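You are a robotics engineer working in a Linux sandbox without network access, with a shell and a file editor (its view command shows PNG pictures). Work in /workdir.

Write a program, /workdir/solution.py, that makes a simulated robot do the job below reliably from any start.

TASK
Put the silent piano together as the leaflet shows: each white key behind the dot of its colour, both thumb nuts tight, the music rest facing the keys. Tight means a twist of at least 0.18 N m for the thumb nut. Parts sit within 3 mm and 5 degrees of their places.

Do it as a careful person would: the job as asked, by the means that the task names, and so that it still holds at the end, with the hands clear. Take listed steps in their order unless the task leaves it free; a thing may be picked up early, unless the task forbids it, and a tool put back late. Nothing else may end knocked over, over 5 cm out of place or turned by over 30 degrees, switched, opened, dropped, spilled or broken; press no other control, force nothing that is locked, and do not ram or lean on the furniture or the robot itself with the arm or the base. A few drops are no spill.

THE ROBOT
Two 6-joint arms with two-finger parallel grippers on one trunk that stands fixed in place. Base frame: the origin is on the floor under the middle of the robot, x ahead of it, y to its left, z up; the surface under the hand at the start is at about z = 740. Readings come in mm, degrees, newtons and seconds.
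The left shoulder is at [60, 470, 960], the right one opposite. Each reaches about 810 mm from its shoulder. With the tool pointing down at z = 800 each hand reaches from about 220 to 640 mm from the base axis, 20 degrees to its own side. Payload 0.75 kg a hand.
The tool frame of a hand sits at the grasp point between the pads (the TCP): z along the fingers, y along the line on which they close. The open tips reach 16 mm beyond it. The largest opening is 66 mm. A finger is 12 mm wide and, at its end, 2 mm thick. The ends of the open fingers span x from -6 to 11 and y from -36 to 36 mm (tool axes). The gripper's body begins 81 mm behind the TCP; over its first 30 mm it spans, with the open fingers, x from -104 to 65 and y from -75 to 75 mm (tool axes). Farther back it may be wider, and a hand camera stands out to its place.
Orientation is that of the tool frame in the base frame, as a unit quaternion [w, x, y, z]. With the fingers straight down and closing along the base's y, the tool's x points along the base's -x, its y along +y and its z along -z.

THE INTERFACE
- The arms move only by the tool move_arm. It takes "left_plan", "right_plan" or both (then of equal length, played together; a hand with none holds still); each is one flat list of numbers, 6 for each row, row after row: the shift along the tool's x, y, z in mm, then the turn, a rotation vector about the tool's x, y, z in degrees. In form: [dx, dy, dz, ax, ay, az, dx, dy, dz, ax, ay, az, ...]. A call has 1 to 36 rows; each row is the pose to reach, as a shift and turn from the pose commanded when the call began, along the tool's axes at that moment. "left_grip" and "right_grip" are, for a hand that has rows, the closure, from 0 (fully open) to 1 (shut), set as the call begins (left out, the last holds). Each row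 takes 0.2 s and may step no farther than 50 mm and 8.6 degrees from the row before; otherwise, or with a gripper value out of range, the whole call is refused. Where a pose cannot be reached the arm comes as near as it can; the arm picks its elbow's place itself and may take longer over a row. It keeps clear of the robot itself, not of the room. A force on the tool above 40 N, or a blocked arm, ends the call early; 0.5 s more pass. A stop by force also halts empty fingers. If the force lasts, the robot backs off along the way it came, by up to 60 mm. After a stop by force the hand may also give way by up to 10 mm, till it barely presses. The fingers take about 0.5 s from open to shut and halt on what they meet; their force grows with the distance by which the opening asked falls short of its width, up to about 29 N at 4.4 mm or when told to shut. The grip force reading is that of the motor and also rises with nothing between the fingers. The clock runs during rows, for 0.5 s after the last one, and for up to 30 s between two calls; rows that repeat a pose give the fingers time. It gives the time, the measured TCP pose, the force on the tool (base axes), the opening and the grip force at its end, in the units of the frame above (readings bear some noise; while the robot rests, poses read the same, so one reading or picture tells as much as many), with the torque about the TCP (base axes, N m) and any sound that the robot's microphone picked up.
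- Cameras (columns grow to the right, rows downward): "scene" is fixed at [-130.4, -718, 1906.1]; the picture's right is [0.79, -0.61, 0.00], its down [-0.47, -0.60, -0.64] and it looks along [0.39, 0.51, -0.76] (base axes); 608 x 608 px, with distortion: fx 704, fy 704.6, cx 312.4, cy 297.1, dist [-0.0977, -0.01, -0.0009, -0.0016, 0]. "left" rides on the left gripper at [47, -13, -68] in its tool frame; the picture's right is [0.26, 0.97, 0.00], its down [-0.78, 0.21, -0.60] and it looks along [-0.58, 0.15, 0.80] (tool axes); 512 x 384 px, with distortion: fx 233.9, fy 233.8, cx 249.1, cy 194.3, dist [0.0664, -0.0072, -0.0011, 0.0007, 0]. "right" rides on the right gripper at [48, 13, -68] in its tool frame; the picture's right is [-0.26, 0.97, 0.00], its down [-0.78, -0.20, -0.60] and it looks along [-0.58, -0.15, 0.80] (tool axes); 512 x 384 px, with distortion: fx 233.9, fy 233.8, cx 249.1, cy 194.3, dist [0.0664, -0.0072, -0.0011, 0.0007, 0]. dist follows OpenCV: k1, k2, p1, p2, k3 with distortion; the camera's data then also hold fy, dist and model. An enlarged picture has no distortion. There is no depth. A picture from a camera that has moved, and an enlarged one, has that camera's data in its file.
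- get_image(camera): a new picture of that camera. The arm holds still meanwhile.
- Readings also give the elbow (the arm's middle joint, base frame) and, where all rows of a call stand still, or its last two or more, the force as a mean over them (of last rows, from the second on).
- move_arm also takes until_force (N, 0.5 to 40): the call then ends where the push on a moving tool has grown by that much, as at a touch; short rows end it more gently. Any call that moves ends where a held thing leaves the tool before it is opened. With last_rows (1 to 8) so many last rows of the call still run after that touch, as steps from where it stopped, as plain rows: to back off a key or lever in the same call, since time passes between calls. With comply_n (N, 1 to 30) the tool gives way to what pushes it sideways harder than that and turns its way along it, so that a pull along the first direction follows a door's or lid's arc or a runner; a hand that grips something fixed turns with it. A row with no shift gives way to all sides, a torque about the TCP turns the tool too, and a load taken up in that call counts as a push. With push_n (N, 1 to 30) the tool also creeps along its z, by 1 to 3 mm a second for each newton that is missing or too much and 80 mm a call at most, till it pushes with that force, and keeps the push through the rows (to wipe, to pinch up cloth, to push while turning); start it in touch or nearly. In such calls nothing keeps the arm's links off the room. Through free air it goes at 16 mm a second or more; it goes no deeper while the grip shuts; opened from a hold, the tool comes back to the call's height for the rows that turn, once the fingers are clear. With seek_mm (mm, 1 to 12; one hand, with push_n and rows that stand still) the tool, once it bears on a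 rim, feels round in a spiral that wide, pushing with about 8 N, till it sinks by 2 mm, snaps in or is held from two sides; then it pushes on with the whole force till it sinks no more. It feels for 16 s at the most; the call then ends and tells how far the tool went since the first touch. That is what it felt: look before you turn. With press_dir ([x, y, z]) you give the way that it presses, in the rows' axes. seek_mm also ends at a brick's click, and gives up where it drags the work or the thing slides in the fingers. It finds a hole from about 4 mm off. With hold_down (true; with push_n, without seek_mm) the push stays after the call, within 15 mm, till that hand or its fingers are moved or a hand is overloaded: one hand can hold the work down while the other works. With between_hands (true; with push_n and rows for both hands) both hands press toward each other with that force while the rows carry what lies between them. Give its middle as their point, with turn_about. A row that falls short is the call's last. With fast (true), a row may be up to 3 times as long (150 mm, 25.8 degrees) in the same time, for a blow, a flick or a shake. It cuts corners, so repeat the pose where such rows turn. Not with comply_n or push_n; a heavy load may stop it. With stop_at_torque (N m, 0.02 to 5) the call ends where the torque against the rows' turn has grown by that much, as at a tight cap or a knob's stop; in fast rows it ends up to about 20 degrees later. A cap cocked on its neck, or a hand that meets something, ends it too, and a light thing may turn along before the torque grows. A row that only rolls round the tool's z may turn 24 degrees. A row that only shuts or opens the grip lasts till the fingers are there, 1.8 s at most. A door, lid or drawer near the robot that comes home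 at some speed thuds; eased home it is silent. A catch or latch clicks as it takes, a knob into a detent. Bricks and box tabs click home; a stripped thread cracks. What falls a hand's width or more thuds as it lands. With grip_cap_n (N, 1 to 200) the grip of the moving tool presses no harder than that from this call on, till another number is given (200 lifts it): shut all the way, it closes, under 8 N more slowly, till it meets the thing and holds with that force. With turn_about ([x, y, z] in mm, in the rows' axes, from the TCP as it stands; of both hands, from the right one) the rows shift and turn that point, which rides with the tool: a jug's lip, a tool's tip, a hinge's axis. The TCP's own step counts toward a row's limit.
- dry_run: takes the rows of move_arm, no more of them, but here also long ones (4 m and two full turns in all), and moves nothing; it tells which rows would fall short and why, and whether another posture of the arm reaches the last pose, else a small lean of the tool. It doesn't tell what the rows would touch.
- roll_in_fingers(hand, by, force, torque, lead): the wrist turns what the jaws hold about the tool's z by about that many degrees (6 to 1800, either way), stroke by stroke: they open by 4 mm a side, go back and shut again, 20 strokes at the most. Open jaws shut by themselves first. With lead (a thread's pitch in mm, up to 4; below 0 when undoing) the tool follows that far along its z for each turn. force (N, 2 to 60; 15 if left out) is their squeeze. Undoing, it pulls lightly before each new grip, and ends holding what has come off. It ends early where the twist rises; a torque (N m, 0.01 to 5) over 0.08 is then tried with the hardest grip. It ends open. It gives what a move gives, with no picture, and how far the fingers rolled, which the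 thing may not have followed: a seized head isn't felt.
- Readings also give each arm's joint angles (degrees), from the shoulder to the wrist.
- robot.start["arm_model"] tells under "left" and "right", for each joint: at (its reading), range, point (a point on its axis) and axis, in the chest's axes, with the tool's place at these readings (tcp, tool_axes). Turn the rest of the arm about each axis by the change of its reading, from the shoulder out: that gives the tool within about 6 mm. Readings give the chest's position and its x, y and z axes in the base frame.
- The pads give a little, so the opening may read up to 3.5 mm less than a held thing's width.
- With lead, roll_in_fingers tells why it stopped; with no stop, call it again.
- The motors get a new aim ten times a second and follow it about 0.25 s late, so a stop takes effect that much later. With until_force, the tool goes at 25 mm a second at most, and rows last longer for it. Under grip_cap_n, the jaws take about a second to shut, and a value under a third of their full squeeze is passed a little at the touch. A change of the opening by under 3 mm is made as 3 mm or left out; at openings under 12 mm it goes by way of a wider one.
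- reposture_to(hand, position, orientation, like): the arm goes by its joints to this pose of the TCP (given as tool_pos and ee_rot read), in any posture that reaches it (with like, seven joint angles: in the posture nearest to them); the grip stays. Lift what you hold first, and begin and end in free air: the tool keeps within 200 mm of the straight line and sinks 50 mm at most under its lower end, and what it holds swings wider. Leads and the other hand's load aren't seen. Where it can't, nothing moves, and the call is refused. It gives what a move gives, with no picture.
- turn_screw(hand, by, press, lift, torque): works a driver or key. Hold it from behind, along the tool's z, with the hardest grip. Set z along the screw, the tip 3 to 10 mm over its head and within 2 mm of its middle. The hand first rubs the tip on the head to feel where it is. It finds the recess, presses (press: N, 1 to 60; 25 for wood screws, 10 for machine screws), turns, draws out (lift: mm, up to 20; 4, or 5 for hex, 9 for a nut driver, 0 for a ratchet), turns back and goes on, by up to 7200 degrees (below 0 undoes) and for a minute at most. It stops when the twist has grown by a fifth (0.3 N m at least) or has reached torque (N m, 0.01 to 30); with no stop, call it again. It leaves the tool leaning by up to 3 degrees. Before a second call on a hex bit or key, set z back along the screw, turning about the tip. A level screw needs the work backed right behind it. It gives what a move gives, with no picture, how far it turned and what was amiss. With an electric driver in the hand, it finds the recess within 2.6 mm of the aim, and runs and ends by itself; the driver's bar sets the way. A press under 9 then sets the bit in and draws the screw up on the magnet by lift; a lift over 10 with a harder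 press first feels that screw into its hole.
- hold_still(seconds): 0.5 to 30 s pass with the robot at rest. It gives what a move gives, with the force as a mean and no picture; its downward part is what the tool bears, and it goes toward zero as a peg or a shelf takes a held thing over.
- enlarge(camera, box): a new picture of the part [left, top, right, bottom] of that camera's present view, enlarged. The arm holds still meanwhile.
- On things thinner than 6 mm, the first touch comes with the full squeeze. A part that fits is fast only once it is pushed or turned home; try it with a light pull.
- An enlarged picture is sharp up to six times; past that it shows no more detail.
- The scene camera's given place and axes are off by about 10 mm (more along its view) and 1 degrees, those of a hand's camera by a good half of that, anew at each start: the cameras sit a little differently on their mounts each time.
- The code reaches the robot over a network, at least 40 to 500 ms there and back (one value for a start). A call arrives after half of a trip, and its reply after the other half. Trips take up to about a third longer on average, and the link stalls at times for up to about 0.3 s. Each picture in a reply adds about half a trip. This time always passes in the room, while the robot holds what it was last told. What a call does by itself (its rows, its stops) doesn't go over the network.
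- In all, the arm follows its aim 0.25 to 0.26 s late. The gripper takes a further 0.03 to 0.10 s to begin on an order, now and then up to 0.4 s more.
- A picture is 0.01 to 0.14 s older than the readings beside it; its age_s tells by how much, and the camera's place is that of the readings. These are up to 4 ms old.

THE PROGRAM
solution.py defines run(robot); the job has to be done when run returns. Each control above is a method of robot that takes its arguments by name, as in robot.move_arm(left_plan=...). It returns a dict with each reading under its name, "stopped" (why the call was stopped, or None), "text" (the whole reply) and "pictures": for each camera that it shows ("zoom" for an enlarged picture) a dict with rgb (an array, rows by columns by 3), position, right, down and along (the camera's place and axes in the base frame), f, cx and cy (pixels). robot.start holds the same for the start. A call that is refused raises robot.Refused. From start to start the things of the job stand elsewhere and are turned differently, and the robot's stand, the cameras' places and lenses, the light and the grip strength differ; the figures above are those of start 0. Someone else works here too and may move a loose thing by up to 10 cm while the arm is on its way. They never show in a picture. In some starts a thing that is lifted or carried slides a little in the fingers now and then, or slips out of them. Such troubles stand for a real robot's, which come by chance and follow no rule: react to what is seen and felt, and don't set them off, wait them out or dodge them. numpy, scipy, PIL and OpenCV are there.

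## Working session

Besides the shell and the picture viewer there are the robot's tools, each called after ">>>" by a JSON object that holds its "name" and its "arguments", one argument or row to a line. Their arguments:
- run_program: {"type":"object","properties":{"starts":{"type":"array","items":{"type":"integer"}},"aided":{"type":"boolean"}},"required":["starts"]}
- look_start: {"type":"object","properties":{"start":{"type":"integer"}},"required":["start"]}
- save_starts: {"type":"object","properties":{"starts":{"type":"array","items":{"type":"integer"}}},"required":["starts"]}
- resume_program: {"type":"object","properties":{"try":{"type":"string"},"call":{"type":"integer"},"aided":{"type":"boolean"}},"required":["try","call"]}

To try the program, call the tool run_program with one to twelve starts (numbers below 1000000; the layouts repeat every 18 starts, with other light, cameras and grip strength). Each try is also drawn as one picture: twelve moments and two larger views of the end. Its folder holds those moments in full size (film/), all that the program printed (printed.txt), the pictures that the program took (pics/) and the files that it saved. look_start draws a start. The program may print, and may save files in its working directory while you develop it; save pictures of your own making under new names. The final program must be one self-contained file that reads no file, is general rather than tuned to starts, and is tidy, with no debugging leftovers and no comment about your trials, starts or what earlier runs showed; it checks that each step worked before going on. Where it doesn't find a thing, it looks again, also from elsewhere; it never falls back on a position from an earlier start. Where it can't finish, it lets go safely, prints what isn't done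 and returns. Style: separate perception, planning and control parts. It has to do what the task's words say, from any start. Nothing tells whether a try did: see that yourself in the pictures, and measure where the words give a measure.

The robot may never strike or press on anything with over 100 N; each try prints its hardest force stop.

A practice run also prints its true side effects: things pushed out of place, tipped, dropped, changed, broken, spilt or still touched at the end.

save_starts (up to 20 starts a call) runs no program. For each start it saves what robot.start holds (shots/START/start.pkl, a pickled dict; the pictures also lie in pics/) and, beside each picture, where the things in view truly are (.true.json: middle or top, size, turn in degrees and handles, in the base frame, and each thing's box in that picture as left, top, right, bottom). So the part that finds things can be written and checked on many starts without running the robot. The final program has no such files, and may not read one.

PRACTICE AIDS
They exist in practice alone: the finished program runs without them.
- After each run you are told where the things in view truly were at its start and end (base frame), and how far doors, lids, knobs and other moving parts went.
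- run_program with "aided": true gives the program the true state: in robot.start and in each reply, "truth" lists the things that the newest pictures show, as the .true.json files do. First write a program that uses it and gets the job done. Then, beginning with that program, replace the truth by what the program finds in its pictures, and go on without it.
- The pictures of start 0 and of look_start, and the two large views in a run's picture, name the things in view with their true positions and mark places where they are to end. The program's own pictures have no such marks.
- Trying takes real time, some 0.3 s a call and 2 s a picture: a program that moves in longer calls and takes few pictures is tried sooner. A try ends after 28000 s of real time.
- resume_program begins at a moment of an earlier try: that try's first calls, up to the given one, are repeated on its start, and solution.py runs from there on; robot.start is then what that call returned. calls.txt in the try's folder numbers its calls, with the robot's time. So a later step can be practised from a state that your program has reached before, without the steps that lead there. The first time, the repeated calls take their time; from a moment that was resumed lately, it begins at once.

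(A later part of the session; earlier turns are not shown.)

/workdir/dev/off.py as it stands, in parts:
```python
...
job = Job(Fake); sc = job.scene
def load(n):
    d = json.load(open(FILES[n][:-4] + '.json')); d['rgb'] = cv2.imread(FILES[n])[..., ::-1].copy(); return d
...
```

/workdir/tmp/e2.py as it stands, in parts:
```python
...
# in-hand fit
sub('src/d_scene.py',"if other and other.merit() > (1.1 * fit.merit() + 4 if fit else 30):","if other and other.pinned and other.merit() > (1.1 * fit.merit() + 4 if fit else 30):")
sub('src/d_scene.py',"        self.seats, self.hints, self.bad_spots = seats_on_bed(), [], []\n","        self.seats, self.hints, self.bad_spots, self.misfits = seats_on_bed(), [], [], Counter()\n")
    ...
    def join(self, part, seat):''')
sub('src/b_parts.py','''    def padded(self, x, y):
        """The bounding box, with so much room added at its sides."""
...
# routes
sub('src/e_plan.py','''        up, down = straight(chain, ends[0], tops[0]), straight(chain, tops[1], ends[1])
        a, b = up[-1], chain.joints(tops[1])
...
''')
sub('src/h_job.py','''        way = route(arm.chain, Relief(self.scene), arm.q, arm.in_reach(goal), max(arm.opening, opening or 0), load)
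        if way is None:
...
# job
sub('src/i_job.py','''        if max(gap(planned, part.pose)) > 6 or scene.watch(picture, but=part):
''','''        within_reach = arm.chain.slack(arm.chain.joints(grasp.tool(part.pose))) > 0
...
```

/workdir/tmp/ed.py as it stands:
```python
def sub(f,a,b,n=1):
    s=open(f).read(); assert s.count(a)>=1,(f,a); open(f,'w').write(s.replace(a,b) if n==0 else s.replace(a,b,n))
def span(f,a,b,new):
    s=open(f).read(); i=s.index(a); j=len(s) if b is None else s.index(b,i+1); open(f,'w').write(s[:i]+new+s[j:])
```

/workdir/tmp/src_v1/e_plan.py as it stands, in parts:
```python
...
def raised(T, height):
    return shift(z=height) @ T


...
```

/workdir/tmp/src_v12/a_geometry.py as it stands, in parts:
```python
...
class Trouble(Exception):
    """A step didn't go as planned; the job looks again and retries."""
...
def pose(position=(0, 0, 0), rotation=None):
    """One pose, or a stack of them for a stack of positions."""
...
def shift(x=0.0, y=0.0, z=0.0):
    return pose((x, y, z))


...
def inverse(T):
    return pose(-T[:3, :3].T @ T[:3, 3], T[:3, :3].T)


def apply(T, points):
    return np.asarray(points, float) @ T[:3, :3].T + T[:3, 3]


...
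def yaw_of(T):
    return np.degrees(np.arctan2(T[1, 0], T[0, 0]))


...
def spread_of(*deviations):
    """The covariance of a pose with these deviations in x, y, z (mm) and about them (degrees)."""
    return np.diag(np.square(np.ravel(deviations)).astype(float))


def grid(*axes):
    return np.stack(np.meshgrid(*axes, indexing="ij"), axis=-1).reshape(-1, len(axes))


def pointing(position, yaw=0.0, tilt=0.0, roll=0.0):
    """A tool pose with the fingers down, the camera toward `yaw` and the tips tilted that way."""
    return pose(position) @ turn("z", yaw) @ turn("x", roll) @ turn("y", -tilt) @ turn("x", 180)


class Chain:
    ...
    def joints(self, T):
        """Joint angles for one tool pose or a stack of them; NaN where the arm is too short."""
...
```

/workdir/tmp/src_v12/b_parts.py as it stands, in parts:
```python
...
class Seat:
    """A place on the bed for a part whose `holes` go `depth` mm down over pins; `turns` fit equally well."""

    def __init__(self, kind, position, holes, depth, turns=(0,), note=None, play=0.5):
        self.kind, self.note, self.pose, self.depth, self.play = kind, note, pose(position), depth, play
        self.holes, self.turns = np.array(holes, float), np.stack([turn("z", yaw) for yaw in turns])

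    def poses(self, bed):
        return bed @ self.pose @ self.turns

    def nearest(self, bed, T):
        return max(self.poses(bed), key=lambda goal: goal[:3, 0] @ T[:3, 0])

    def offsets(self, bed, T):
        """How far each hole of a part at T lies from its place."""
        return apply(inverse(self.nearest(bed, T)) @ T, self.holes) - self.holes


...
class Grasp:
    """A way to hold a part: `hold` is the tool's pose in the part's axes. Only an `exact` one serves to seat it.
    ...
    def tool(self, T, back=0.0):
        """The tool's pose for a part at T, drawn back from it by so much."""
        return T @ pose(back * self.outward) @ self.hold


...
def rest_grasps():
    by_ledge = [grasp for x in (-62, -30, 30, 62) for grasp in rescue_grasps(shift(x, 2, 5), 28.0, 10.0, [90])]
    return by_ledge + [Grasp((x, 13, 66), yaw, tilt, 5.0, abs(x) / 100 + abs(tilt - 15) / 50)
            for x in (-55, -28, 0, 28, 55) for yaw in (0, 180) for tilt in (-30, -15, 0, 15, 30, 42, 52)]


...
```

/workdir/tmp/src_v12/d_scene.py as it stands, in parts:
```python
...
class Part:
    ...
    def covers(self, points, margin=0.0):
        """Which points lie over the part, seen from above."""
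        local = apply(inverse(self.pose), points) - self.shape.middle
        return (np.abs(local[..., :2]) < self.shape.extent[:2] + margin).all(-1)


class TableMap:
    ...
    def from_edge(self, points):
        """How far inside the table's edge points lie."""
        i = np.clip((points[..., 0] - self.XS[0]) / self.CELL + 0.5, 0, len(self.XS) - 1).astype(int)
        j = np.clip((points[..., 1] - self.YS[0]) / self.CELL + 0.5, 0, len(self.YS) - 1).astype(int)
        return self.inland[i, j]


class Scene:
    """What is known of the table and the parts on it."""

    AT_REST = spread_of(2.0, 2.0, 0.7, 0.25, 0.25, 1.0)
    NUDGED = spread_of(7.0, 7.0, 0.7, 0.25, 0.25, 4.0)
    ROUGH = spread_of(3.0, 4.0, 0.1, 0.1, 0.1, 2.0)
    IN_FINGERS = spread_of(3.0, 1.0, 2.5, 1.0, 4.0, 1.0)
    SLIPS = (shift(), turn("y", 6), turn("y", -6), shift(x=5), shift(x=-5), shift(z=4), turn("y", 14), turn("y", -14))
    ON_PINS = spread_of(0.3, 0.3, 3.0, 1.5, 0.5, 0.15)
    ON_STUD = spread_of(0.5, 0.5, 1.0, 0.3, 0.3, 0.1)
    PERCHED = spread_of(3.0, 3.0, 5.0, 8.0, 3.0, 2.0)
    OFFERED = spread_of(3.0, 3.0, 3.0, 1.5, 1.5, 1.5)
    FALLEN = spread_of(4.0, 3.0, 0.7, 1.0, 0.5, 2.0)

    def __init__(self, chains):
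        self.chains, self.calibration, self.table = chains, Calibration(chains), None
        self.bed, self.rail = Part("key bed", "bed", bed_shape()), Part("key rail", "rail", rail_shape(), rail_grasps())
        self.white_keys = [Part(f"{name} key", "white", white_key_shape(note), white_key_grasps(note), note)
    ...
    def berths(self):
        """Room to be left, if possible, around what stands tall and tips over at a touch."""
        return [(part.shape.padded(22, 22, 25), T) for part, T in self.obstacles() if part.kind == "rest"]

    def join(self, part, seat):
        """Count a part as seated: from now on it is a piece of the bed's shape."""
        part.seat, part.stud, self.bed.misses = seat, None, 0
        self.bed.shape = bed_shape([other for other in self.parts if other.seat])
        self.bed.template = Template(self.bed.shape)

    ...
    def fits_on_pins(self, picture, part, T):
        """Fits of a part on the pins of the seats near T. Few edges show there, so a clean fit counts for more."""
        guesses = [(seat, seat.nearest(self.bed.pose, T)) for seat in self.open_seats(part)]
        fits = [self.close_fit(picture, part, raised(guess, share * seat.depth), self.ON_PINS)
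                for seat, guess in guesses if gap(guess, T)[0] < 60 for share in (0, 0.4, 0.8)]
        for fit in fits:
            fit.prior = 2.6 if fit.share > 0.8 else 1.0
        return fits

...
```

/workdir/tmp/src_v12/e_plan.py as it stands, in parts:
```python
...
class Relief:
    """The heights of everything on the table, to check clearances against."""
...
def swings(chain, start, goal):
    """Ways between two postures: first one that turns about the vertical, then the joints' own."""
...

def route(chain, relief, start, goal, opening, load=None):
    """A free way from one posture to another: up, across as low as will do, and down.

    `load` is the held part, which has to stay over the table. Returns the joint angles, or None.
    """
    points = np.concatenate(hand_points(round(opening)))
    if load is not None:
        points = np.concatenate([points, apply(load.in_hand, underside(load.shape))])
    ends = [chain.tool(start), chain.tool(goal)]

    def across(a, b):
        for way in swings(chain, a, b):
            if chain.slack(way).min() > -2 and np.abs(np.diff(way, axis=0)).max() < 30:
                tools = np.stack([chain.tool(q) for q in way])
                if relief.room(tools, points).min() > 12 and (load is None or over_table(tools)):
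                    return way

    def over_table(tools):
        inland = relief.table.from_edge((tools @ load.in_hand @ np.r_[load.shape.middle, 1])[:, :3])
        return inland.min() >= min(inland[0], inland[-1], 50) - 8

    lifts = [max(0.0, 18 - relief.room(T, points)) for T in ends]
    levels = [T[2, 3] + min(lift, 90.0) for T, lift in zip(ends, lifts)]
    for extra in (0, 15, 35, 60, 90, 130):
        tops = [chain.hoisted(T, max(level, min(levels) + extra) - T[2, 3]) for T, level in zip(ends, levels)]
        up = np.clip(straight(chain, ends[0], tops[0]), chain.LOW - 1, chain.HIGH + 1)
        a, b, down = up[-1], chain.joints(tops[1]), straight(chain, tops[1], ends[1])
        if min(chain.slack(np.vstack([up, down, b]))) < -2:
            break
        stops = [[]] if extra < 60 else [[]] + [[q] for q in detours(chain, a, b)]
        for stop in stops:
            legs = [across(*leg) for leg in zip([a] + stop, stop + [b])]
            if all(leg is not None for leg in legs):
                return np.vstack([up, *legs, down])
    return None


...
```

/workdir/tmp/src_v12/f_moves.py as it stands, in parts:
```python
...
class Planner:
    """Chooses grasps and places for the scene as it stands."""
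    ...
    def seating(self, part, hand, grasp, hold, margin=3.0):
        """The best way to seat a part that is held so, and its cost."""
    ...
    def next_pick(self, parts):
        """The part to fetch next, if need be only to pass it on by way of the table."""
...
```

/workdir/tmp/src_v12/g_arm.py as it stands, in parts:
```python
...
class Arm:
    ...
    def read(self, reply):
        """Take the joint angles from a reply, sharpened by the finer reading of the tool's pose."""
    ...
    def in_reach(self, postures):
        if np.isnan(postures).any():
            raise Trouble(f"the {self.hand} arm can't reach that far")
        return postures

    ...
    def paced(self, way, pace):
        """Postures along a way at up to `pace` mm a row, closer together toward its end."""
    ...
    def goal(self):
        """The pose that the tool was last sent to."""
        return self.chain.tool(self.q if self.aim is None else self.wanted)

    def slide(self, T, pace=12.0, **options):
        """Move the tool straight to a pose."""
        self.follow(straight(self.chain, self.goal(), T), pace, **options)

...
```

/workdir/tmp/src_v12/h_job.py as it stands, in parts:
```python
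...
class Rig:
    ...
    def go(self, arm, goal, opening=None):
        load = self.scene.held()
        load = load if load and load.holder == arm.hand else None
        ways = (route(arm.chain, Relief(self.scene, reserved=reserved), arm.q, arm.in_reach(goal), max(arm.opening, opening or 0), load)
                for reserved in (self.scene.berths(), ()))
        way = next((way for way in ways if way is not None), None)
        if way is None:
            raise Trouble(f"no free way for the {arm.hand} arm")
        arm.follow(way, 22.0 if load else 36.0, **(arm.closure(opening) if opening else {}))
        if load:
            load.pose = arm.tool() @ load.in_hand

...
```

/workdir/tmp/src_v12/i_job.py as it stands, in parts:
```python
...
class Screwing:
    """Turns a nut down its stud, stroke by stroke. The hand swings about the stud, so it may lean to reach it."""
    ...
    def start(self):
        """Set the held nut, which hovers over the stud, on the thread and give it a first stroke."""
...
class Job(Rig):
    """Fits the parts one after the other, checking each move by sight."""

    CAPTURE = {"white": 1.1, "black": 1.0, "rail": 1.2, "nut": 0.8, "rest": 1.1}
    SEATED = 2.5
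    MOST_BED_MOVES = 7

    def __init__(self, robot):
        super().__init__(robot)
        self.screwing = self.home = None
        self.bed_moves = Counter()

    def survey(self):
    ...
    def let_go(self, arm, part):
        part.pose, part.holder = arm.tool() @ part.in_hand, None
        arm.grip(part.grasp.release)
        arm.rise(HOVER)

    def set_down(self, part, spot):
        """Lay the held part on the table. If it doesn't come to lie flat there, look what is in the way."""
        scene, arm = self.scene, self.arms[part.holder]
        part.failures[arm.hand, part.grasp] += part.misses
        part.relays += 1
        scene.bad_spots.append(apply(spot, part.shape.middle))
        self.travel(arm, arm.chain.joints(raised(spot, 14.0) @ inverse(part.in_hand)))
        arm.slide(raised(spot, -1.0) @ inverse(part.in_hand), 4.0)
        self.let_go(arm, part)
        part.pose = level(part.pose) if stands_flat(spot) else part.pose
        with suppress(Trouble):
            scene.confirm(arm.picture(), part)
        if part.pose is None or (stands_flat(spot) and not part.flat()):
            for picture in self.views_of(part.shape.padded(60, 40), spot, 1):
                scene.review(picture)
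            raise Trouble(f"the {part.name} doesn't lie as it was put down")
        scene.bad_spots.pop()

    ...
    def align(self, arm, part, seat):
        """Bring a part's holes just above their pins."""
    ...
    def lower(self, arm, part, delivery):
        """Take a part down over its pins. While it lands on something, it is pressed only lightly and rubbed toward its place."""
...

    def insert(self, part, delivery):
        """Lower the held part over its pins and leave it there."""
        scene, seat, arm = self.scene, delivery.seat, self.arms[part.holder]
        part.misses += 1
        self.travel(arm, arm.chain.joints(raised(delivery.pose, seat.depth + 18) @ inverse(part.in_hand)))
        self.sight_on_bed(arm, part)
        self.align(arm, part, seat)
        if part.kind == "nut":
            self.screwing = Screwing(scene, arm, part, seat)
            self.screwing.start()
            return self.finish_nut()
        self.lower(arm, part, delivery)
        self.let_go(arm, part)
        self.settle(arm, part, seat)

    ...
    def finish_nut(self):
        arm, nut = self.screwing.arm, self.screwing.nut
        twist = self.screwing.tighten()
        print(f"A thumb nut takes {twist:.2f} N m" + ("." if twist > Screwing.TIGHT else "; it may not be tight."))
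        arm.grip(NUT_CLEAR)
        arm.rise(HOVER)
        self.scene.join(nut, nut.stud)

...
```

```bash
cd /workdir && sed -n 1,220p src/a_geometry.py; cat tmp/ed.py; cat tmp/h3.py
```

```text
"""Puts the silent piano together: white keys, black keys, key rail, thumb nuts, music rest.

The hand cameras find the parts by fitting their shapes to the pictures; the same sightings calibrate the arms.
Each part is then fetched, lined up over its pins by sight, let down and checked. What is moved or dropped on the
way is looked for anew. For the nuts the key bed is slid within easy reach, and afterwards back to where it stood.
"""

from collections import Counter, namedtuple
from contextlib import suppress
from copy import copy
from functools import cached_property, lru_cache
from itertools import combinations, product

import cv2
import numpy as np
from scipy.spatial import ConvexHull, KDTree
from scipy.spatial.transform import Rotation

HANDS = ("left", "right")
UP = np.array([0.0, 0.0, 1.0])


class Trouble(Exception):
    """A step didn't go as planned; the job looks again and retries."""


class Stopped(Trouble):
    """A move ended early: at a touch, at a torque, or because the load left the hand."""


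# ======================================================================
# Geometry.  Lengths are in mm; poses are 4 x 4 matrices.
# ======================================================================

def pose(position=(0, 0, 0), rotation=None):
    """One pose, or a stack of them for a stack of positions."""
    T = np.tile(np.eye(4), np.shape(position)[:-1] + (1, 1))
    T[..., :3, 3] = position
    if rotation is not None:
        T[..., :3, :3] = rotation
    return T


def turn(axis, degrees):
    """The pose that turns about the x, y or z axis."""
    c, s = np.cos(np.radians(degrees)), np.sin(np.radians(degrees))
    i, j = {"x": (1, 2), "y": (2, 0), "z": (0, 1)}[axis]
    T = np.eye(4)
    T[i, i], T[i, j], T[j, i], T[j, j] = c, -s, s, c
    return T


def shift(x=0.0, y=0.0, z=0.0):
    return pose((x, y, z))


def raised(T, height):
    return shift(z=height) @ T


def inverse(T):
    return pose(-T[:3, :3].T @ T[:3, 3], T[:3, :3].T)


def apply(T, points):
    return np.asarray(points, float) @ T[:3, :3].T + T[:3, 3]


def from_vector(v):
    """The pose of a shift (mm) and a rotation vector (degrees)."""
    return pose(v[..., :3], Rotation.from_rotvec(np.radians(v[..., 3:])).as_matrix())


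def to_vector(T):
    return np.r_[T[:3, 3], np.degrees(Rotation.from_matrix(T[:3, :3]).as_rotvec())]


def between(A, B, fraction):
    """The pose that far along the straight way from A to B."""
    return A @ from_vector(to_vector(inverse(A) @ B) * fraction)


def gap(A, B):
    """Distance (mm) and angle (degrees) between two poses."""
    v = to_vector(inverse(A) @ B)
    return np.linalg.norm(v[:3]), np.linalg.norm(v[3:])


def stations(A, B, spacing):
    """Poses along the straight way from A to B, at most `spacing` mm apart; the last is B."""
    return [between(A, B, fraction) for fraction in np.linspace(0, 1, int(gap(A, B)[0] / spacing) + 2)[1:]]


def yaw_of(T):
    return np.degrees(np.arctan2(T[1, 0], T[0, 0]))


def lean_of(T):
    return np.degrees(np.arccos(np.clip(T[2, 2], -1, 1)))


def wrap(degrees):
    return (degrees + 180.0) % 360.0 - 180.0


def unit(v):
    return v / np.maximum(np.linalg.norm(v, axis=-1, keepdims=True), 1e-9)


def orthonormal(R):
    u, _, vt = np.linalg.svd(R)
    return u @ vt


def adjoint(T):
    """Takes a small shift and turn given in T's axes to the axes that T is given in."""
    A = np.zeros((6, 6))
    A[:3, :3] = A[3:, 3:] = T[:3, :3]
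    A[:3, 3:] = np.cross(T[:3, 3], T[:3, :3], axisb=0, axisc=0) * np.radians(1)
    return A


def spread_of(*deviations):
    """The covariance of a pose with these deviations in x, y, z (mm) and about them (degrees)."""
    return np.diag(np.square(np.ravel(deviations)).astype(float))


def grid(*axes):
    return np.stack(np.meshgrid(*axes, indexing="ij"), axis=-1).reshape(-1, len(axes))


def pointing(position, yaw=0.0, tilt=0.0, roll=0.0):
    """A tool pose with the fingers down, the camera toward `yaw` and the tips tilted that way."""
    return pose(position) @ turn("z", yaw) @ turn("x", roll) @ turn("y", -tilt) @ turn("x", 180)


class Chain:
    """Kinematics of one arm with its elbow up.

    `errors` holds what the readings don't tell: six joint offsets, the camera's
    misplacement on its mount and the shoulder's misplacement on the trunk.
    """

    LOW = np.array([-120.0, -100.0, 14.0, -150.0, 14.0, -172.0])
    HIGH = np.array([120.0, 68.0, 160.0, 150.0, 122.0, 172.0])
    AXES = (2, 1, 1, 2, 1, 2)
    CRANK, UPPER, FORE, HAND, FULL_SPAN = 59.55, 300.0, 300.0, 199.7, 594.0

    def __init__(self, shoulder, mount=None):
        self.shoulder = np.asarray(shoulder, float)
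        self.mount = mount
        self.errors = np.zeros(18)

    def base(self):
        return pose(self.shoulder) @ from_vector(self.errors[12:])

    def frames(self, q):
        """The frames of the six joints and of the tool."""
        links = (shift(), shift(), shift(self.CRANK, 0, self.UPPER), shift(0, 0, self.FORE), shift(), shift())
        frames, T = [], self.base()
        for link, axis, angle in zip(links, self.AXES, q + self.errors[:6]):
            T = T @ link @ turn("xyz"[axis], angle)
            frames.append(T)
        return frames + [T @ shift(0, 0, self.HAND)]

    def tool(self, q):
        return self.frames(q)[-1]

    def camera_in_tool(self):
        return self.mount @ from_vector(self.errors[6:12])

    def camera(self, q):
        return self.tool(q) @ self.camera_in_tool()

    def jacobian(self, q, at):
        """How a frame `at` that rides on the hand moves, in its own axes, with each joint."""
        return np.stack([adjoint(inverse(at) @ frame)[:, 3 + axis]
                         for frame, axis in zip(self.frames(q), self.AXES)], axis=1)

    def sensitivity(self, q):
        """How the camera moves, in its own axes, with each of the errors."""
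        camera = self.camera(q)
        return np.hstack([self.jacobian(q, camera), np.eye(6), adjoint(inverse(camera) @ self.base())])

    def joints(self, T):
        """Joint angles for one tool pose or a stack of them; NaN where the arm is too short."""
        T = inverse(self.base()) @ T
        x, y, z = np.moveaxis(T[..., :3, 3] - self.HAND * T[..., :3, 2], -1, 0)
        upper, crank = np.hypot(self.CRANK, self.UPPER), np.arctan2(self.CRANK, self.UPPER)
        span = np.sqrt(x * x + y * y + z * z)
        with np.errstate(invalid="ignore"):
            bend = np.arccos((span ** 2 - upper ** 2 - self.FORE ** 2) / (2 * upper * self.FORE))
            lift = np.arctan2(np.hypot(x, y), z) \
                - np.arccos((span ** 2 + upper ** 2 - self.FORE ** 2) / (2 * upper * span))
        waist, pitch = np.arctan2(y, x), lift + bend
        c, s, cp, sp = np.cos(waist), np.sin(waist), np.cos(pitch), np.sin(pitch)
        forearm = np.stack([np.stack([c * cp, s * cp, -sp], -1), np.stack([-s, c, 0 * c], -1),
                            np.stack([c * sp, s * sp, cp], -1)], -2)
        R = forearm @ T[..., :3, :3]
        angles = [waist, lift - crank, bend + crank, np.arctan2(R[..., 1, 2], R[..., 0, 2]),
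                  np.arccos(np.clip(R[..., 2, 2], -1, 1)), np.arctan2(R[..., 2, 1], -R[..., 2, 0])]
        return np.degrees(np.stack(angles, -1)) - self.errors[:6]

    def hoisted(self, T, height):
        """The tool pose that much higher, drawn in toward the shoulder where the arm would be too short."""
        wrist = apply(T, (0, 0, -self.HAND)) - self.shoulder
        widest = np.sqrt(max(max(wrist @ wrist, self.FULL_SPAN ** 2) - (wrist[2] + height) ** 2, 0))
        return pose(height * UP - max(np.hypot(*wrist[:2]) - widest, 0) * unit(wrist * (1, 1, 0))) @ T

    def slack(self, q):
        """Degrees to the nearest joint limit; negative beyond it."""
        return np.nan_to_num(np.minimum(q - self.LOW, self.HIGH - q).min(-1), nan=-99.0)

    def gravity(self, q):
        """The torque (N m) that the arm's weight puts on each joint."""
        frames = self.frames(q)
        masses = ((1, (30, 0, 200), 0.8), (2, (0, 0, 130), 0.55), (4, (0, 0, 30), 0.3), (5, (-10, 0, 100), 0.6))
        return np.array([sum(np.cross(apply(frames[link], middle) - frame[:3, 3], -9.8e-3 * mass * UP) @ frame[:3, axis]
                             for link, middle, mass in masses if link >= joint)
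                         for joint, (frame, axis) in enumerate(zip(frames, self.AXES))])
def sub(f,a,b,n=1):
    s=open(f).read(); assert s.count(a)>=1,(f,a); open(f,'w').write(s.replace(a,b) if n==0 else s.replace(a,b,n))
def span(f,a,b,new):
    s=open(f).read(); i=s.index(a); j=len(s) if b is None else s.index(b,i+1); open(f,'w').write(s[:i]+new+s[j:])
import sys,time
RUN='019_start'+sys.argv[1]; exec(open('/workdir/dev/off.py').read())
def gd(g):
    tip=(g.hold@PAD)[:3,3]; return '%.0f/%d%s'%(tip[1],g.tilt,'' if g.hold[1,0]>0 else 'r')
out=[]; print(RUN,'bed',sc.bed.pose[:2,3].round(),round(yaw_of(sc.bed.pose)),'rest',sc.parts[-1].pose[:2,3].round())
Q={h:a.chain.joints(pointing((300,a.side*470,960),180)) for h,a in job.arms.items()}
def go(h,T,op,load=None):
    ch=sc.chains[h]; q=ch.joints(T); w=[route(ch,Relief(sc,reserved=r),Q[h],q,op,load) for r in (sc.berths(),())]; Q[h]=q
    top=[None if x is None else max(ch.tool(y)[2,3] for y in x) for x in w]
    if w[0] is None: out.append('[FALLBACK%s]'%('' if w[1] is not None else ' NONE'))
    elif w[1] is not None and top[0]>top[1]+5: out.append('[+%.0f]'%(top[0]-top[1]))
t=time.time()
for kind in ('white','black','rail'):
    for _ in range(25):
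        parts=[p for p in sc.parts if p.kind==kind and p.seat is None and p.pose is not None]
        if not parts: break
        pl=Planner(sc); pk=pl.next_pick(parts); part=pk.part
        go(pk.hand,pk.grasp.tool(part.pose,HOVER),24); Q[pk.hand]=sc.chains[pk.hand].joints(pk.grasp.tool(part.pose,16)); part.holder,part.in_hand=pk.hand,inverse(pk.grasp.hold)
        if pk.spot is not None:
            go(pk.hand,raised(pk.spot,14)@pk.grasp.hold,12,part); part.holder=None
            part.pose=pk.spot; part.relays+=1; out.append('(%s%s>)'%(part.name[:3],pk.hand[0])); continue
        c,d=pl.seating(part,pk.hand,pk.grasp,pk.grasp.hold); q=sc.chains[pk.hand].joints(d.pose@pk.grasp.hold)
        go(pk.hand,raised(d.pose,36)@pk.grasp.hold,12,part); part.holder=None
        out.append('%s:%s%s'%(part.name[:3],pk.hand[0],gd(pk.grasp))); sc.join(part,d.seat); part.pose=d.pose
print(' '.join(out), '%.0fs'%(time.time()-t))
```

```bash
cd /workdir && cat > tmp/p1.py <<'E'
exec(open('tmp/ed.py').read())
f='src/b_parts.py'
sub(f,'''    """A place on the bed for a part whose `holes` go `depth` mm down over pins; `turns` fit equally well."""
''','''    """A place on the bed for a part whose `holes` go `depth` mm down over pins, with some `play`; `turns` fit equally well."""
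''')
sub(f,'''for yaw in turns])

    def poses(self, bed):''','''for yaw in turns])
        self.spread = spread_of(0.6 * play, 0.6 * play, 3.0, 1.5, 0.5, 0.3 * play)

    def moved(self, x, y, z):
        seat = copy(self)
        seat.pose = self.pose @ shift(x, y, z)
        return seat

    def poses(self, bed):''')
sub(f,'''Grasp((x, 13, 66), yaw, tilt, 5.0, abs(x) / 100 + abs(tilt - 15) / 50)''','''Grasp((x, 13, 66), yaw, tilt, 5.0, abs(x) / 50 + abs(tilt - 32) / 50)''')
f='src/d_scene.py'
sub(f,'''    ON_PINS = spread_of(0.3, 0.3, 3.0, 1.5, 0.5, 0.15)
''','')
sub(f,'self.ON_PINS','seat.spread',0)
f='src/i_job.py'
sub(f,'''"rest": 1.1}
''','''"rest": 0.9}
    PECKS = ((0.0, -0.5), (1.8, -0.5), (-1.8, -0.5), (0.0, -2.2), (0.0, 1.3), (3.5, -0.5), (-3.5, -0.5))
''')
sub(f,'''    def insert(self, part, delivery):''','''    def peck(self, arm, part, seat):
        """Try a part that is held too high above its holes to be rubbed at one place after another, until it sinks freely.

        It may have slid in the fingers unseen, so the pins' tops count as being where it has landed the highest.
        """
        untried, stops, sinking, slack = list(self.PECKS), {}, seat.depth - 1.6, 2.8
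        while untried:
            landing = max(stops.values(), default=-np.inf)
            place = next((place for place, stop in stops.items() if stop < landing - sinking + slack), None) or untried.pop(0)
            self.align(arm, part, seat.moved(*place, 6.0))
            top = arm.tool()[2, 3]
            above_pins = seat.offsets(self.scene.bed.pose, part.pose)[:, 2].mean() - seat.depth
            bottom = max(top - above_pins, landing) - sinking
            arm.slide(raised(arm.goal(), bottom - top), 3.5)
            stops[place] = arm.tool()[2, 3]
            if stops[place] < bottom + slack:
                return
        raise Trouble(f"the {part.name} didn't go over its pins")

    def insert(self, part, delivery):''')
span(f,'''        self.align(arm, part, seat)
        if part.kind == "nut":''','''        self.let_go(arm, part)
        self.settle''','''        if part.kind == "rest":
            self.peck(arm, part, seat)
        elif part.kind == "nut":
            self.align(arm, part, seat)
            self.screwing = Screwing(scene, arm, part, seat)
            self.screwing.start()
            return self.finish_nut()
        else:
            self.align(arm, part, seat)
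            self.lower(arm, part, delivery)
''')
f='src/e_plan.py'
sub(f,'''def route(chain, relief, start, goal, opening, load=None):
    """A free way from one posture to another: up, across as low as will do, and down.

    `load` is the held part, which has to stay over the table. Returns the joint angles, or None.
    """''','''def bent_inland(chain, table, way, load, margin):
    """A way bent away from the table's near edge, so that the middle half of a load keeps `margin` mm inside it."""
    tools, ahead = np.stack([chain.tool(q) for q in way]), np.array([1.0, 0.0, 0.0])
    core = load.shape.middle + 0.42 * load.shape.extent * grid((-1, 1), (-1, 1), [0])
    places = np.stack([apply(T @ load.in_hand, core) for T in tools])
    here, beyond = (table.from_edge(places + distance * ahead).min(1) for distance in (0, 120))
    lack = np.convolve(np.pad(np.maximum(np.minimum(margin, beyond) - here, 0), 2, "edge"), np.ones(5) / 5, "valid")
    steps = np.arange(len(way))
    lack = np.minimum(lack, 25 * np.minimum(steps + 1, steps[::-1]))
    return chain.joints(pose(np.outer(lack, ahead)) @ tools) if lack.max() > 5 else way


def route(chain, relief, start, goal, opening, load=None, margin=None):
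    """A free way from one posture to another: up, across as low as will do, and down.

    `load` is the held part, which has to stay over the table, if it can by a `margin`. Returns the joint angles, or None.
    """''')
sub(f,'''        for way in swings(chain, a, b):
''','''        for way in swings(chain, a, b):
            way = bent_inland(chain, relief.table, way, load, margin) if margin and chain.slack(way).min() > -2 else way
''')
sub(f,'''    for extra in (0, 15, 35, 60, 90, 130):''','''    for extra in (0, 15, 35, 60) if margin else (0, 15, 35, 60, 90, 130):''')
sub(f,'''stops = [[]] if extra < 60 else''','''stops = [[]] if extra < 60 or margin else''')
f='src/h_job.py'
span(f,'''        ways = (route(arm.chain''','''        way = next(''','''        wary, plain = Relief(self.scene, reserved=self.scene.berths()), Relief(self.scene)
        choices = [(wary, 55.0), (wary, 28.0)] * bool(load) + [(wary, None), (plain, None)]
        ways = (route(arm.chain, relief, arm.q, arm.in_reach(goal), max(arm.opening, opening or 0), load, margin)
                for relief, margin in choices)
''')
E
python3 tmp/p1.py && ./build.sh e9 && cat > tmp/k5.py <<'E'
import sys,time
RUN='019_start'+sys.argv[1]; exec(open('/workdir/dev/off.py').read())
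out=[]; tot=np.zeros((2,5))
Q={h:a.chain.joints(pointing((300,a.side*470,960),180)) for h,a in job.arms.items()}
def go(h,T,op,load=None):
    ch=sc.chains[h]; q=ch.joints(T); R=Relief(sc,reserved=sc.berths())
    if load is not None:
        w=[route(ch,R,Q[h],q,op,load,m) for m in (55.,28.,None)]; k=next((k for k in range(3) if w[k] is not None),None)
        if k is None or w[2] is None: out.append('NONE')
        else:
            st=[]
            for j,x in enumerate((w[2],w[k])):
                rows=job.arms[h].paced(np.vstack([Q[h],x]),22.); com=(0,38,7) if load.kind in('white','black') else load.shape.middle
                P=np.array([apply(ch.tool(y)@load.in_hand,com) for y in rows]); i=sc.table.from_edge(P); st.append((len(rows),(i<25).sum(),(i<40).sum(),sc.bed.covers(P).sum(),int(P[:,2].max()-740))); tot[j]+=st[-1]
            if st[0]!=st[1] or k: out.append('%d:%s>%s'%(k,*['/'.join(map(str,s)) for s in st]))
    Q[h]=q
t=time.time()
for kind in ('white','black','rail'):
    for _ in range(25):
        parts=[p for p in sc.parts if p.kind==kind and p.seat is None and p.pose is not None]
        if not parts: break
        pl=Planner(sc); pk=pl.next_pick(parts); part=pk.part
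        Q[pk.hand]=sc.chains[pk.hand].joints(pk.grasp.tool(part.pose,16)); part.holder,part.in_hand=pk.hand,inverse(pk.grasp.hold)
        if pk.spot is not None:
            go(pk.hand,raised(pk.spot,14)@pk.grasp.hold,12,part); part.holder=None
            part.pose=pk.spot; part.relays+=1; continue
        c,d=pl.seating(part,pk.hand,pk.grasp,pk.grasp.hold)
        go(pk.hand,raised(d.pose,36)@pk.grasp.hold,12,part); part.holder=None
        sc.join(part,d.seat); part.pose=d.pose
print(RUN,' '.join(out), '%.0fs'%(time.time()-t)); print(tot)
E
(python3 tmp/k5.py 61; python3 tmp/k5.py 58; python3 tmp/k5.py 57) > tmp/o1.txt 2>&1 & (python3 tmp/k5.py 59; python3 tmp/k5.py 62; python3 tmp/k5.py 63) > tmp/o2.txt 2>&1; wait; cat tmp/o1.txt tmp/o2.txt | cut -c1-900
```

```text
019_start61 2:58/9/12/16/154>58/9/12/16/154 0:20/3/3/14/84>21/3/4/14/84 0:21/5/6/0/59>21/5/5/0/59 2:49/21/23/17/154>49/21/23/17/154 0:49/6/8/9/84>49/6/7/10/84 0:20/3/3/13/84>21/3/4/13/84 2:50/7/10/0/100>50/7/10/0/100 0:20/3/3/13/84>20/2/3/13/84 2:34/9/10/0/155>34/9/10/0/155 0:48/23/25/18/146>46/3/3/10/85 32s
[[ 611.   89.  103.  170. 2041.]
 [ 611.   68.   81.  163. 1980.]]
019_start58  26s
[[ 416.    0.    0.  134. 1417.]
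 [ 416.    0.    0.  134. 1417.]]
019_start57 2:29/0/0/10/110>29/0/0/10/110 2:39/18/20/0/120>39/18/20/0/120 2:34/0/0/16/153>34/0/0/16/153 27s
[[ 429.   18.   20.  132. 1583.]
 [ 429.   18.   20.  132. 1583.]]
019_start59 2:49/0/6/6/118>49/0/6/6/118 0:18/0/0/0/59>19/0/0/0/59 2:47/0/0/27/119>47/0/0/27/119 0:19/0/0/0/59>20/0/0/0/59 0:49/5/9/33/147>47/0/0/20/84 0:46/12/17/22/84>47/0/0/22/84 0:54/0/5/0/150>48/0/0/0/59 2:63/0/0/19/112>63/0/0/19/112 0:12/0/4/0/29>13/0/3/0/29 26s
[[ 572.   17.   43.  208. 1780.]
 [ 568.    0.   11.  195. 1626.]]
019_start62 0:50/0/3/0/83>46/0/0/0/59 0:48/0/0/0/85>46/0/0/0/60 0:50/0/0/0/84>46/0/0/0/59 0:35/0/3/0/89>30/0/0/0/29 27s
[[ 521.    0.    6.  154. 1610.]
 [ 506.    0.    0.  154. 1476.]]
019_start63  29s
[[ 509.    0.    0.  181. 1457.]
 [ 509.    0.    0.  181. 1457.]]
```

```bash
cd /workdir && cat > tmp/k6.py <<'E'
src=open('/workdir/tmp/k5.py').read().replace("            if st[0]!=st[1] or k:","""            if st[1][1]>6:
                print(load.name,h,'k',k,'q',Q[h].round(),q.round()); T0=ch.tool(Q[h])@load.in_hand; T1=T@load.in_hand; print('  ',T0[:3,3].round(),round(yaw_of(T0)),T1[:3,3].round(),round(yaw_of(T1)),'inl',i.round().astype(int).tolist())
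                a=ch.joints(raised(ch.tool(Q[h]),40)); b=ch.joints(raised(T,40))
                for way in swings(ch,a,b):
                    x=bent_inland(ch,sc.table,way,load,55.) if ch.slack(way).min()>-2 else None
                    print('   swing slack',ch.slack(way).min().round(),'step',np.abs(np.diff(way,axis=0)).max().round(),'bent',None if x is None else (ch.slack(x).min().round(),np.nanmin(x,0).round(),np.nanmax(x,0).round(),np.abs(np.diff(x,axis=0)).max().round()))
            if st[0]!=st[1] or k:""")
exec(src)
E
python3 tmp/k6.py 61 > tmp/o1.txt 2>&1 & python3 tmp/k6.py 57 > tmp/o2.txt 2>&1; wait; cat tmp/o1.txt tmp/o2.txt | cut -c1-330 | sed 's/np.float64//g;s/array//g'
```

```text
green key right k 2 q [ 40.  44.  88. -57.  30. -95.] [ 63.  54.  67.  34.  31. 127.]
   [ 534. -169.  756.] -90 [303. 112. 754.] 0 inl [277, 277, 277, 277, 277, 277, 277, 272, 272, 267, 263, 258, 253, 248, 244, 239, 234, 229, 220, 215, 210, 205, 196, 191, 186, 181, 172, 167, 158, 153, 148, 138, 134, 124, 119, 115, 105, 100, 91, 86, 81, 72, 67, 57, 53, 48, 38, 33, 29, 24, 24, 24, 24, 24, 24, 24, 24, 24]
   swing slack 19.0 step 7.0 bent ((5.0), ([ 40.,  39.,  40., -52.,  34., -98.]), ([ 63.,  63.,  88.,  38., 111., 131.]), (7.0))
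   swing slack 19.0 step 4.0 bent ((16.0), ([ 40.,  39.,  63., -49.,  33., -98.]), ([ 63.,  52.,  88.,  30.,  37., 131.]), (5.0))
pink key right k 2 q [ 63.  53.  66.  21.  38. 139.] [  50.   56.   49.  -28.   57. -121.]
   [303. 140. 756.] 0 [562. -29. 800.] -87 inl [24, 24, 24, 19, 14, 14, 10, 5, 5, -5, -5, -5, -5, -5, -5, 5, 5, 10, 14, 19, 24, 29, 33, 43, 48, 57, 67, 72, 81, 91, 100, 110, 115, 124, 134, 138, 148, 158, 172, 191, 210, 224, 248, 267, 287, 306, 306, 306, 306]
   swing slack 14.0 step 5.0 bent ((-99.0), ([  48.,   50.,   12.,  -32.,   47., -124.]), ([ 61.,  75.,  60.,  27., 122., 135.]), (nan))
   swing slack 14.0 step 4.0 bent ((14.0), ([  50.,   50.,   47.,  -26.,   46., -124.]), ([ 61.,  54.,  60.,  19.,  62., 136.]), (5.0))
black key right k 2 q [  24.   46.   76.  -16.   41. -145.] [ 63.  51.  66.  13.  46. 145.]
   [ 576. -267.  756.] -91 [303.  56. 754.] 0 inl [320, 320, 320, 315, 306, 296, 287, 277, 267, 258, 244, 234, 224, 210, 201, 186, 172, 162, 148, 134, 124, 110, 96, 81, 81, 76, 76, 72, 72, 72, 67, 67, 62, 62, 57, 53, 53, 48, 43, 43, 38, 33, 29, 24, 24, 24, 24, 24, 24, 24]
   swing slack 20.0 step 5.0 bent ((16.0), ([  24.,   39.,   56.,  -27.,   46., -142.]), ([ 63.,  52.,  82.,  22.,  87., 147.]), (7.0))
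   swing slack 20.0 step 4.0 bent ((18.0), ([  24.,   42.,   60.,  -14.,   45., -143.]), ([ 63.,  50.,  75.,  12.,  53., 147.]), (6.0))
black key right k 2 q [14. 48. 69. -1. 65. 14.] [ 62.  46.  74.  -1.  62. 153.]
   [ 535. -346.  756.] -89 [303.  28. 754.] 180 inl [282, 282, 282, 282, 282, 282, 272, 258, 244, 229, 215, 205, 191, 177, 162, 148, 138, 124, 110, 96, 81, 72, 57, 43, 29, 24, 24, 24, 24, 24, 24, 24, 24, 24]
   swing slack 19.0 step 4.0 bent ((19.0), ([15., 35., 69., -1., 61., 18.]), ([ 62.,  44.,  86.,  -1.,  69., 153.]), (6.0))
   swing slack 19.0 step 4.0 bent ((19.0), ([15., 42., 67., -1., 67., 18.]), ([ 62.,  45.,  73.,  -1.,  70., 153.]), (6.0))
019_start61 2:58/9/12/16/154>58/9/12/16/154 0:20/3/3/14/84>21/3/4/14/84 0:21/5/6/0/59>21/5/5/0/59 2:49/21/23/17/154>49/21/23/17/154 0:49/6/8/9/84>49/6/7/10/84 0:20/3/3/13/84>21/3/4/13/84 2:50/7/10/0/100>50/7/10/0/100 0:20/3/3/13/84>20/2/3/13/84 2:34/9/10/0/155>34/9/10/0/155 0:48/23/25/18/146>46/3/3/10/85 31s
[[ 611.   89.  103.  170. 2041.]
 [ 611.   68.   81.  163. 1980.]]
key rail left k 2 q [-59.  19. 123.   0.  38. 124.] [-41.  13. 134.   0.  32. -41.]
   [242. 230. 756.] 86 [277. 224. 754.] -90 inl [57, 57, 57, 57, 57, 48, 43, 33, 24, 19, 10, 5, -10, -14, -19, -24, -29, -33, -33, -29, -24, -14, -10, 5, 14, 24, 33, 43, 53, 67, 76, 86, 91, 91, 91, 91, 91, 91, 91]
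   swing slack 27.0 step 4.0 bent ((27.0), ([-58.,   6., 114.,   0.,  41., -41.]), ([-39.,  18., 133.,   0.,  48., 121.]), (5.0))
   swing slack 27.0 step 4.0 bent ((27.0), ([-58.,   6., 114.,   0.,  41., -41.]), ([-39.,  18., 133.,   0.,  48., 121.]), (5.0))
019_start57 2:29/0/0/10/110>29/0/0/10/110 2:39/18/20/0/120>39/18/20/0/120 2:34/0/0/16/153>34/0/0/16/153 26s
[[ 429.   18.   20.  132. 1583.]
 [ 429.   18.   20.  132. 1583.]]
```

```bash
cd /workdir && python3 - <<'E'
exec(open('tmp/ed.py').read())
sub('src/e_plan.py','(0, 15, 35, 60) if margin else (0, 15, 35, 60, 90, 130)','(0, 15, 35, 60, 90, 130)')
E
(python3 tmp/k5.py 61; python3 tmp/k5.py 58; python3 tmp/k5.py 57) > tmp/o1.txt 2>&1 & (python3 tmp/k5.py 59; python3 tmp/k5.py 62; python3 tmp/k5.py 63) > tmp/o2.txt 2>&1; wait; cat tmp/o1.txt tmp/o2.txt | cut -c1-900
```

```text
019_start61 0:58/9/12/16/154>55/9/15/0/154 0:20/3/3/14/84>21/3/4/14/84 0:21/5/6/0/59>21/5/5/0/59 2:49/21/23/17/154>49/21/23/17/154 0:49/6/8/9/84>49/6/7/10/84 0:20/3/3/13/84>21/3/4/13/84 0:50/7/10/0/100>53/7/8/13/114 0:20/3/3/13/84>20/2/3/13/84 0:48/23/25/18/146>46/3/3/10/85 35s
[[ 611.   89.  103.  170. 2041.]
 [ 611.   68.   82.  160. 1994.]]
019_start58  25s
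[[ 416.    0.    0.  134. 1417.]
 [ 416.    0.    0.  134. 1417.]]
019_start57 0:29/0/0/10/110>31/0/0/12/115 0:39/18/20/0/120>39/0/0/0/119 0:34/0/0/16/153>36/0/0/17/119 25s
[[ 429.   18.   20.  132. 1583.]
 [ 433.    0.    0.  135. 1553.]]
019_start59 0:49/0/6/6/118>56/0/0/7/154 0:18/0/0/0/59>19/0/0/0/59 0:47/0/0/27/119>53/0/0/10/154 0:19/0/0/0/59>20/0/0/0/59 0:49/5/9/33/147>47/0/0/20/84 0:46/12/17/22/84>47/0/0/22/84 0:54/0/5/0/150>48/0/0/0/59 0:63/0/0/19/112>65/0/0/18/142 0:12/0/4/0/29>13/0/3/0/29 29s
[[ 572.   17.   43.  208. 1780.]
 [ 583.    0.    5.  178. 1727.]]
019_start62 0:50/0/3/0/83>46/0/0/0/59 0:48/0/0/0/85>46/0/0/0/60 0:50/0/0/0/84>46/0/0/0/59 0:35/0/3/0/89>30/0/0/0/29 29s
[[ 521.    0.    6.  154. 1610.]
 [ 506.    0.    0.  154. 1476.]]
019_start63  24s
[[ 509.    0.    0.  181. 1457.]
 [ 509.    0.    0.  181. 1457.]]
```

```bash
cd /workdir && awk '/FETCH key rail/{f=1} f' runs/021_start63/notes.txt | grep -vE "  ease|bed pic|grip" | head -48 | cut -c1-150; for s in 79 97; do echo == $s; grep -n -B14 -A8 "black key isn't on its pins" runs/021_start$s/notes.txt | grep -vE "  ease|bed pic|grip" | cut -c1-200 | head -40; done
```

```text
[399 870] FETCH key rail left 0,0,4/12 yaw0 cost 0.7 at [339.2  199.33] relay to [407.  56.]
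[402 880]   confirm key rail pic 129 [ 0.46 -0.06  0.36 -0.01 -0.05  0.03] 222/0.93
[406 886]   hold pic 130 [-0.24 -0.16 -0.11  0.03 -0.07 -0.09] 228/0.65 229/0.51 225/0.48 228/0.51 228/0.51 228/0.51 229/0.60 181/0.15 228/0.51
[406 886] SET DOWN key rail [407.  56.]
[411 895]   confirm key rail pic 131 [-0.03 -0.11 -0.12  0.    0.02  0.01] 223/0.93
[411 895] FETCH key rail right 0,0,5/22 yaw0 cost 0.3 at [408.68  52.57] 
[414 904]   confirm key rail pic 132 [ 0.1   0.48  0.66  0.02  0.12 -0.02] 269/1.00
[418 910]   hold pic 133 [ 0.3   0.07  0.12 -0.01  0.03 -0.02] 171/0.58 170/0.58 166/0.29 169/0.58 169/0.58 168/0.58 163/0.22 170/0.43 170/0.58
[418 910] INSERT key rail [ 0. 43. 43.] lift 0.0 q [ 25.  57.  50.  22.  66. 105.]
[421 922]   hold pic 134 [ 0.  0.  0.  0.  0. -0.] 106/0.44 103/0.44 97/0.36 100/0.44 93/0.36 101/0.44 101/0.44 95/0.15 103/0.44
[421 922]   offsets [ 1.03  0.93 38.3   1.03  1.76 38.54]
[423 926]   hold pic 135 [ 3.15 -0.06  0.35 -0.05 -0.54 -0.08] 94/0.15 100/0.58 102/0.71 93/0.22 99/0.58 93/0.22 102/0.65 95/0.31 94/0.15
[423 926]   offsets [ 3.31  0.62 21.9   3.29  0.96 24.72]
[425 930]   hold pic 136 [ 0.  0.  0.  0.  0. -0.] 99/0.44 97/0.36 91/0.26 97/0.36 91/0.26 95/0.36 91/0.26 97/0.36 92/0.22
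[425 930]   offsets [-0.27 -0.84 26.33 -0.27 -0.4  26.84]
[425 930]   LOWER
[427 933]   hold pic 137 [-0.04 -0.1   0.24 -0.01  0.47 -0.12] 94/0.44 97/0.51 95/0.29 88/0.44 92/0.29 90/0.44 92/0.29 94/0.51 89/0.44
[427 933]   offsets [ 1.2  -1.53 21.51  1.2  -2.29 22.58]
[428 936]   RUB
[430 939]   hold pic 138 [ 0.  0.  0. -0. -0. -0.] 89/0.36 88/0.29 89/0.15 91/0.36 88/0.15 88/0.36 88/0.36 89/0.36 89/0.22
[430 939]   offsets [ 1.44 -1.69 20.04  1.41 -2.09 24.05]
[431 941]   RUB
[433 944]   hold pic 139 [ 0.  0.  0.  0.  0. -0.] 85/0.36 86/0.36 79/0.22 85/0.36 85/0.36 83/0.36 85/0.36 83/0.36 80/0.29
[433 944]   offsets [ 1.   -1.02 19.67  0.95 -0.44 24.31]
[434 947]   RUB
[436 950]   hold pic 140 [ 0.  0.  0. -0. -0. -0.] 85/0.36 84/0.36 84/0.36 88/0.36 87/0.36 85/0.36 84/0.36 87/0.36 84/0.36
[436 950]   offsets [ 0.86 -0.4  19.48  0.81 -0.15 24.17]
[437 953]   RUB
[439 956]   hold pic 141 [ 0.  0. -0.  0.  0.  0.] 84/0.44 82/0.36 82/0.36 82/0.36 79/0.22 82/0.36 78/0.22 81/0.36 84/0.44
[439 956]   offsets [ 0.79 -0.71 18.61  0.71 -0.27 24.54]
[439 956] TROUBLE in lower the key rail didn't go over its pins
[439 956] RECOVER
[441 960] INSERT key rail [ 0. 43. 43.] lift 0.0 q [ 25.  57.  50.  22.  66. 104.]
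[443 961]   hold pic 142 [-0. -0. -0.  0.  0.  0.] 80/0.36 80/0.36 78/0.44 77/0.36 80/0.44 84/0.36 82/0.44 83/0.29 77/0.36
[443 961]   offsets [ 0.62  0.97 37.9   0.62  1.23 39.  ]
[446 968]   hold pic 143 [ 0. -0.  0. -0.  0. -0.] 94/0.36 90/0.29 92/0.29 94/0.44 89/0.22 94/0.36 89/0.22 94/0.36 92/0.22
[446 968]   offsets [-0.48 -0.79 25.59 -0.48 -0.01 25.76]
[446 968]   LOWER
[448 972]   hold pic 144 [-0.  0.  0.  0.  0. -0.] 84/0.36 86/0.36 85/0.22 85/0.36 85/0.22 86/0.36 83/0.22 86/0.36 87/0.36
[448 972]   offsets [ 0.95 -2.32 20.13  0.93 -2.28 22.74]
[449 974]   RUB
[451 977]   hold pic 145 [ 0.  0.  0.  0. -0. -0.] 95/0.36 90/0.36 87/0.22 91/0.36 92/0.36 90/0.36 92/0.36 92/0.36 91/0.29
[451 977]   offsets [ 1.12 -2.33 19.83  1.09 -2.25 23.06]
[452 980]   RUB
[454 983]   hold pic 146 [ 0.  0.  0.  0. -0. -0.] 85/0.36 83/0.36 82/0.15 86/0.36 85/0.15 86/0.36 85/0.36 83/0.36 83/0.36
[454 983]   offsets [ 0.85 -0.49 19.32  0.81 -1.26 23.3 ]
[455 986]   RUB
[457 989]   hold pic 147 [ 0. -0.  0. -0. -0.  0.] 85/0.36 85/0.36 80/0.22 89/0.44 81/0.29 88/0.44 88/0.44 89/0.44 90/0.44
== 79
376-[371 750]   offsets [-0.6  -0.78 20.54 -0.73 -0.78 20.27]
377-[371 750]   LOWER
378-[373 753]   hold pic 114 [ 0.23 -0.84 -1.51 -0.8   0.03 -0.06] 39/0.80 39/0.81 31/0.15 40/0.82 40/0.82 32/0.43 39/0.81 39/0.81 32/0.43
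380-[373 753]   offsets [-2.58 -0.11 13.9  -2.79 -0.11 13.43]
381-[374 755]   lowered [-2.67  0.18 12.79 -2.85  0.18 12.56]
384-[377 758]   above_seat pic 115 None [-2.36 -0.11 12.97 -2.61 -0.11 12.69] 0/0.00 18/0.24 18/0.24
386-[380 768]   above_seat pic 116 None [-2.07  0.1  12.46 -2.39  0.1  12.23] 26/0.26 27/0.32 24/0.15
388-[382 771]   above_seat pic 117 None [-2.27 -0.26 12.38 -2.55 -0.26 12.17] 24/0.21 23/0.15 23/0.15
389:[382 771] TROUBLE in insert the black key isn't on its pins
390-[382 771] RECOVER
391-[382 771] FETCH black key left 0,-62,17/33 yaw90 rescue[0. 0. 1.] cost 0.1 at [558.68  32.33] 
392-[384 774]   confirm black key pic 118 [-24.54   0.38 -11.32  -0.21  -0.78  -0.24] 49/0.31 54/0.77 37/0.41 56/0.93 66/0.15 35/0.85 36/0.15 35/0.15 0/0.00 25/0.15 24/0.15
393-[384 774] TROUBLE in fetch the black key or its neighbour has moved
394-[384 774] RECOVER
395-[385 777] CHECK ON PINS black key left
397-[387 779]   above_seat pic 119 None [-0.13  0.52  1.49 -0.33  0.52  0.96] 3/0.03 2/0.02 2/0.02
399-[389 782]   above_seat pic 120 None [-0.47  0.38  1.79 -0.5   0.38  1.35] 1/0.03 2/0.07 2/0.07
401-[391 785]   above_seat pic 121 None [-0.37  0.11  1.37 -0.41  0.11  0.79] 28/0.27 24/0.27 26/0.33
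402:[391 785] TROUBLE in check_on_pins the black key isn't on its pins
403-[391 785] RECOVER
404-[391 785] FETCH black key left 0,-62,22/18 yaw90 rescue[0. 0. 1.] cost 0.6 at [557.6   56.96] 
405-[393 788] TROUBLE in confirm the black key isn't where it was
406-[393 788] RECOVER
407-[396 794]   find_again black key pic 123 (array([553.,  36., 783.]), array([ 0.09, -0.  ,  1.  ])) 0/0.00 20/0.25 8/0.10 3/0.04 0/0.00 0/0.00 61/0.41 60/0.37 0/0.00 2/0.03 5/0.07 0/0.00 19/0.15 62
408-[396 794] look left pic 123 doubt 0.44 missing []
409-[396 794] FETCH black key left 0,-62,15/18 yaw90 rescue[0. 0. 1.] cost 0.1 at [553.05  35.52] 
410-[398 803]   confirm black key pic 124 [ 1.38  2.12 -3.11  0.43 -1.29  0.45] 52/0.78 55/0.82 19/0.17 74/0.63 27/0.28 0/0.00 1/0.04 41/0.15 8/0.15 0/0.00 0/0.00
== 97
398-[386 807]   offsets [-0.22  0.36 21.11 -0.36  0.36 20.91]
399-[386 807]   LOWER
400-[388 810]   hold pic 118 [ 0.05 -0.02  0.07  0.04 -0.01 -0.06] 45/0.96
402-[388 810]   offsets [-1.04  0.8  13.04 -1.05  0.8  13.28]
403-[389 812]   lowered [-1.36  0.6  10.72 -1.42  0.6  10.97]
406-[392 815]   above_seat pic 119 None [-1.21  0.37 11.01 -1.19  0.37 11.44] 0/0.00 14/0.25 16/0.25
408-[395 827]   above_seat pic 120 None [-1.39  0.33 10.92 -1.48  0.33 11.3 ] 0/0.00 0/0.00 0/0.00
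410-[397 831]   above_seat pic 121 None [-1.17  0.35 11.24 -1.28  0.34 11.69] 22/0.61 22/0.61 23/0.64
411:[397 831] TROUBLE in insert the black key isn't on its pins
412-[397 831] RECOVER
413-[397 831] FETCH black key left 0,-62,17/33 yaw90 rescue[0. 0. 1.] cost 0.1 at [559.06  31.44] 
414-[400 840]   confirm black key pic 122 [ -7.8   -1.56  27.75  -3.01 170.73  -5.76] 13/0.15 50/0.53 2/0.02 42/0.72 49/0.18 0/0.00 0/0.00 0/0.00 0/0.00 13/0.15 9/0.12
415-[400 840] TROUBLE in fetch the black key or its neighbour has moved
416-[400 840] RECOVER
417-[401 842] FETCH black key left 0,-62,11/18 yaw90 rescue[ 0. -0. -1.] cost 1.0 at [556.9  39.1] 
418-[403 846]   confirm black key pic 123 [-1.39  1.77  6.14 -1.73  0.51  0.43] 35/0.58 34/0.77 37/0.29 46/0.78 6/0.05 0/0.00 0/0.00 0/0.00 17/0.15 8/0.15 2/0.03
419-[403 846] TROUBLE in fetch the black key or its neighbour has moved
```

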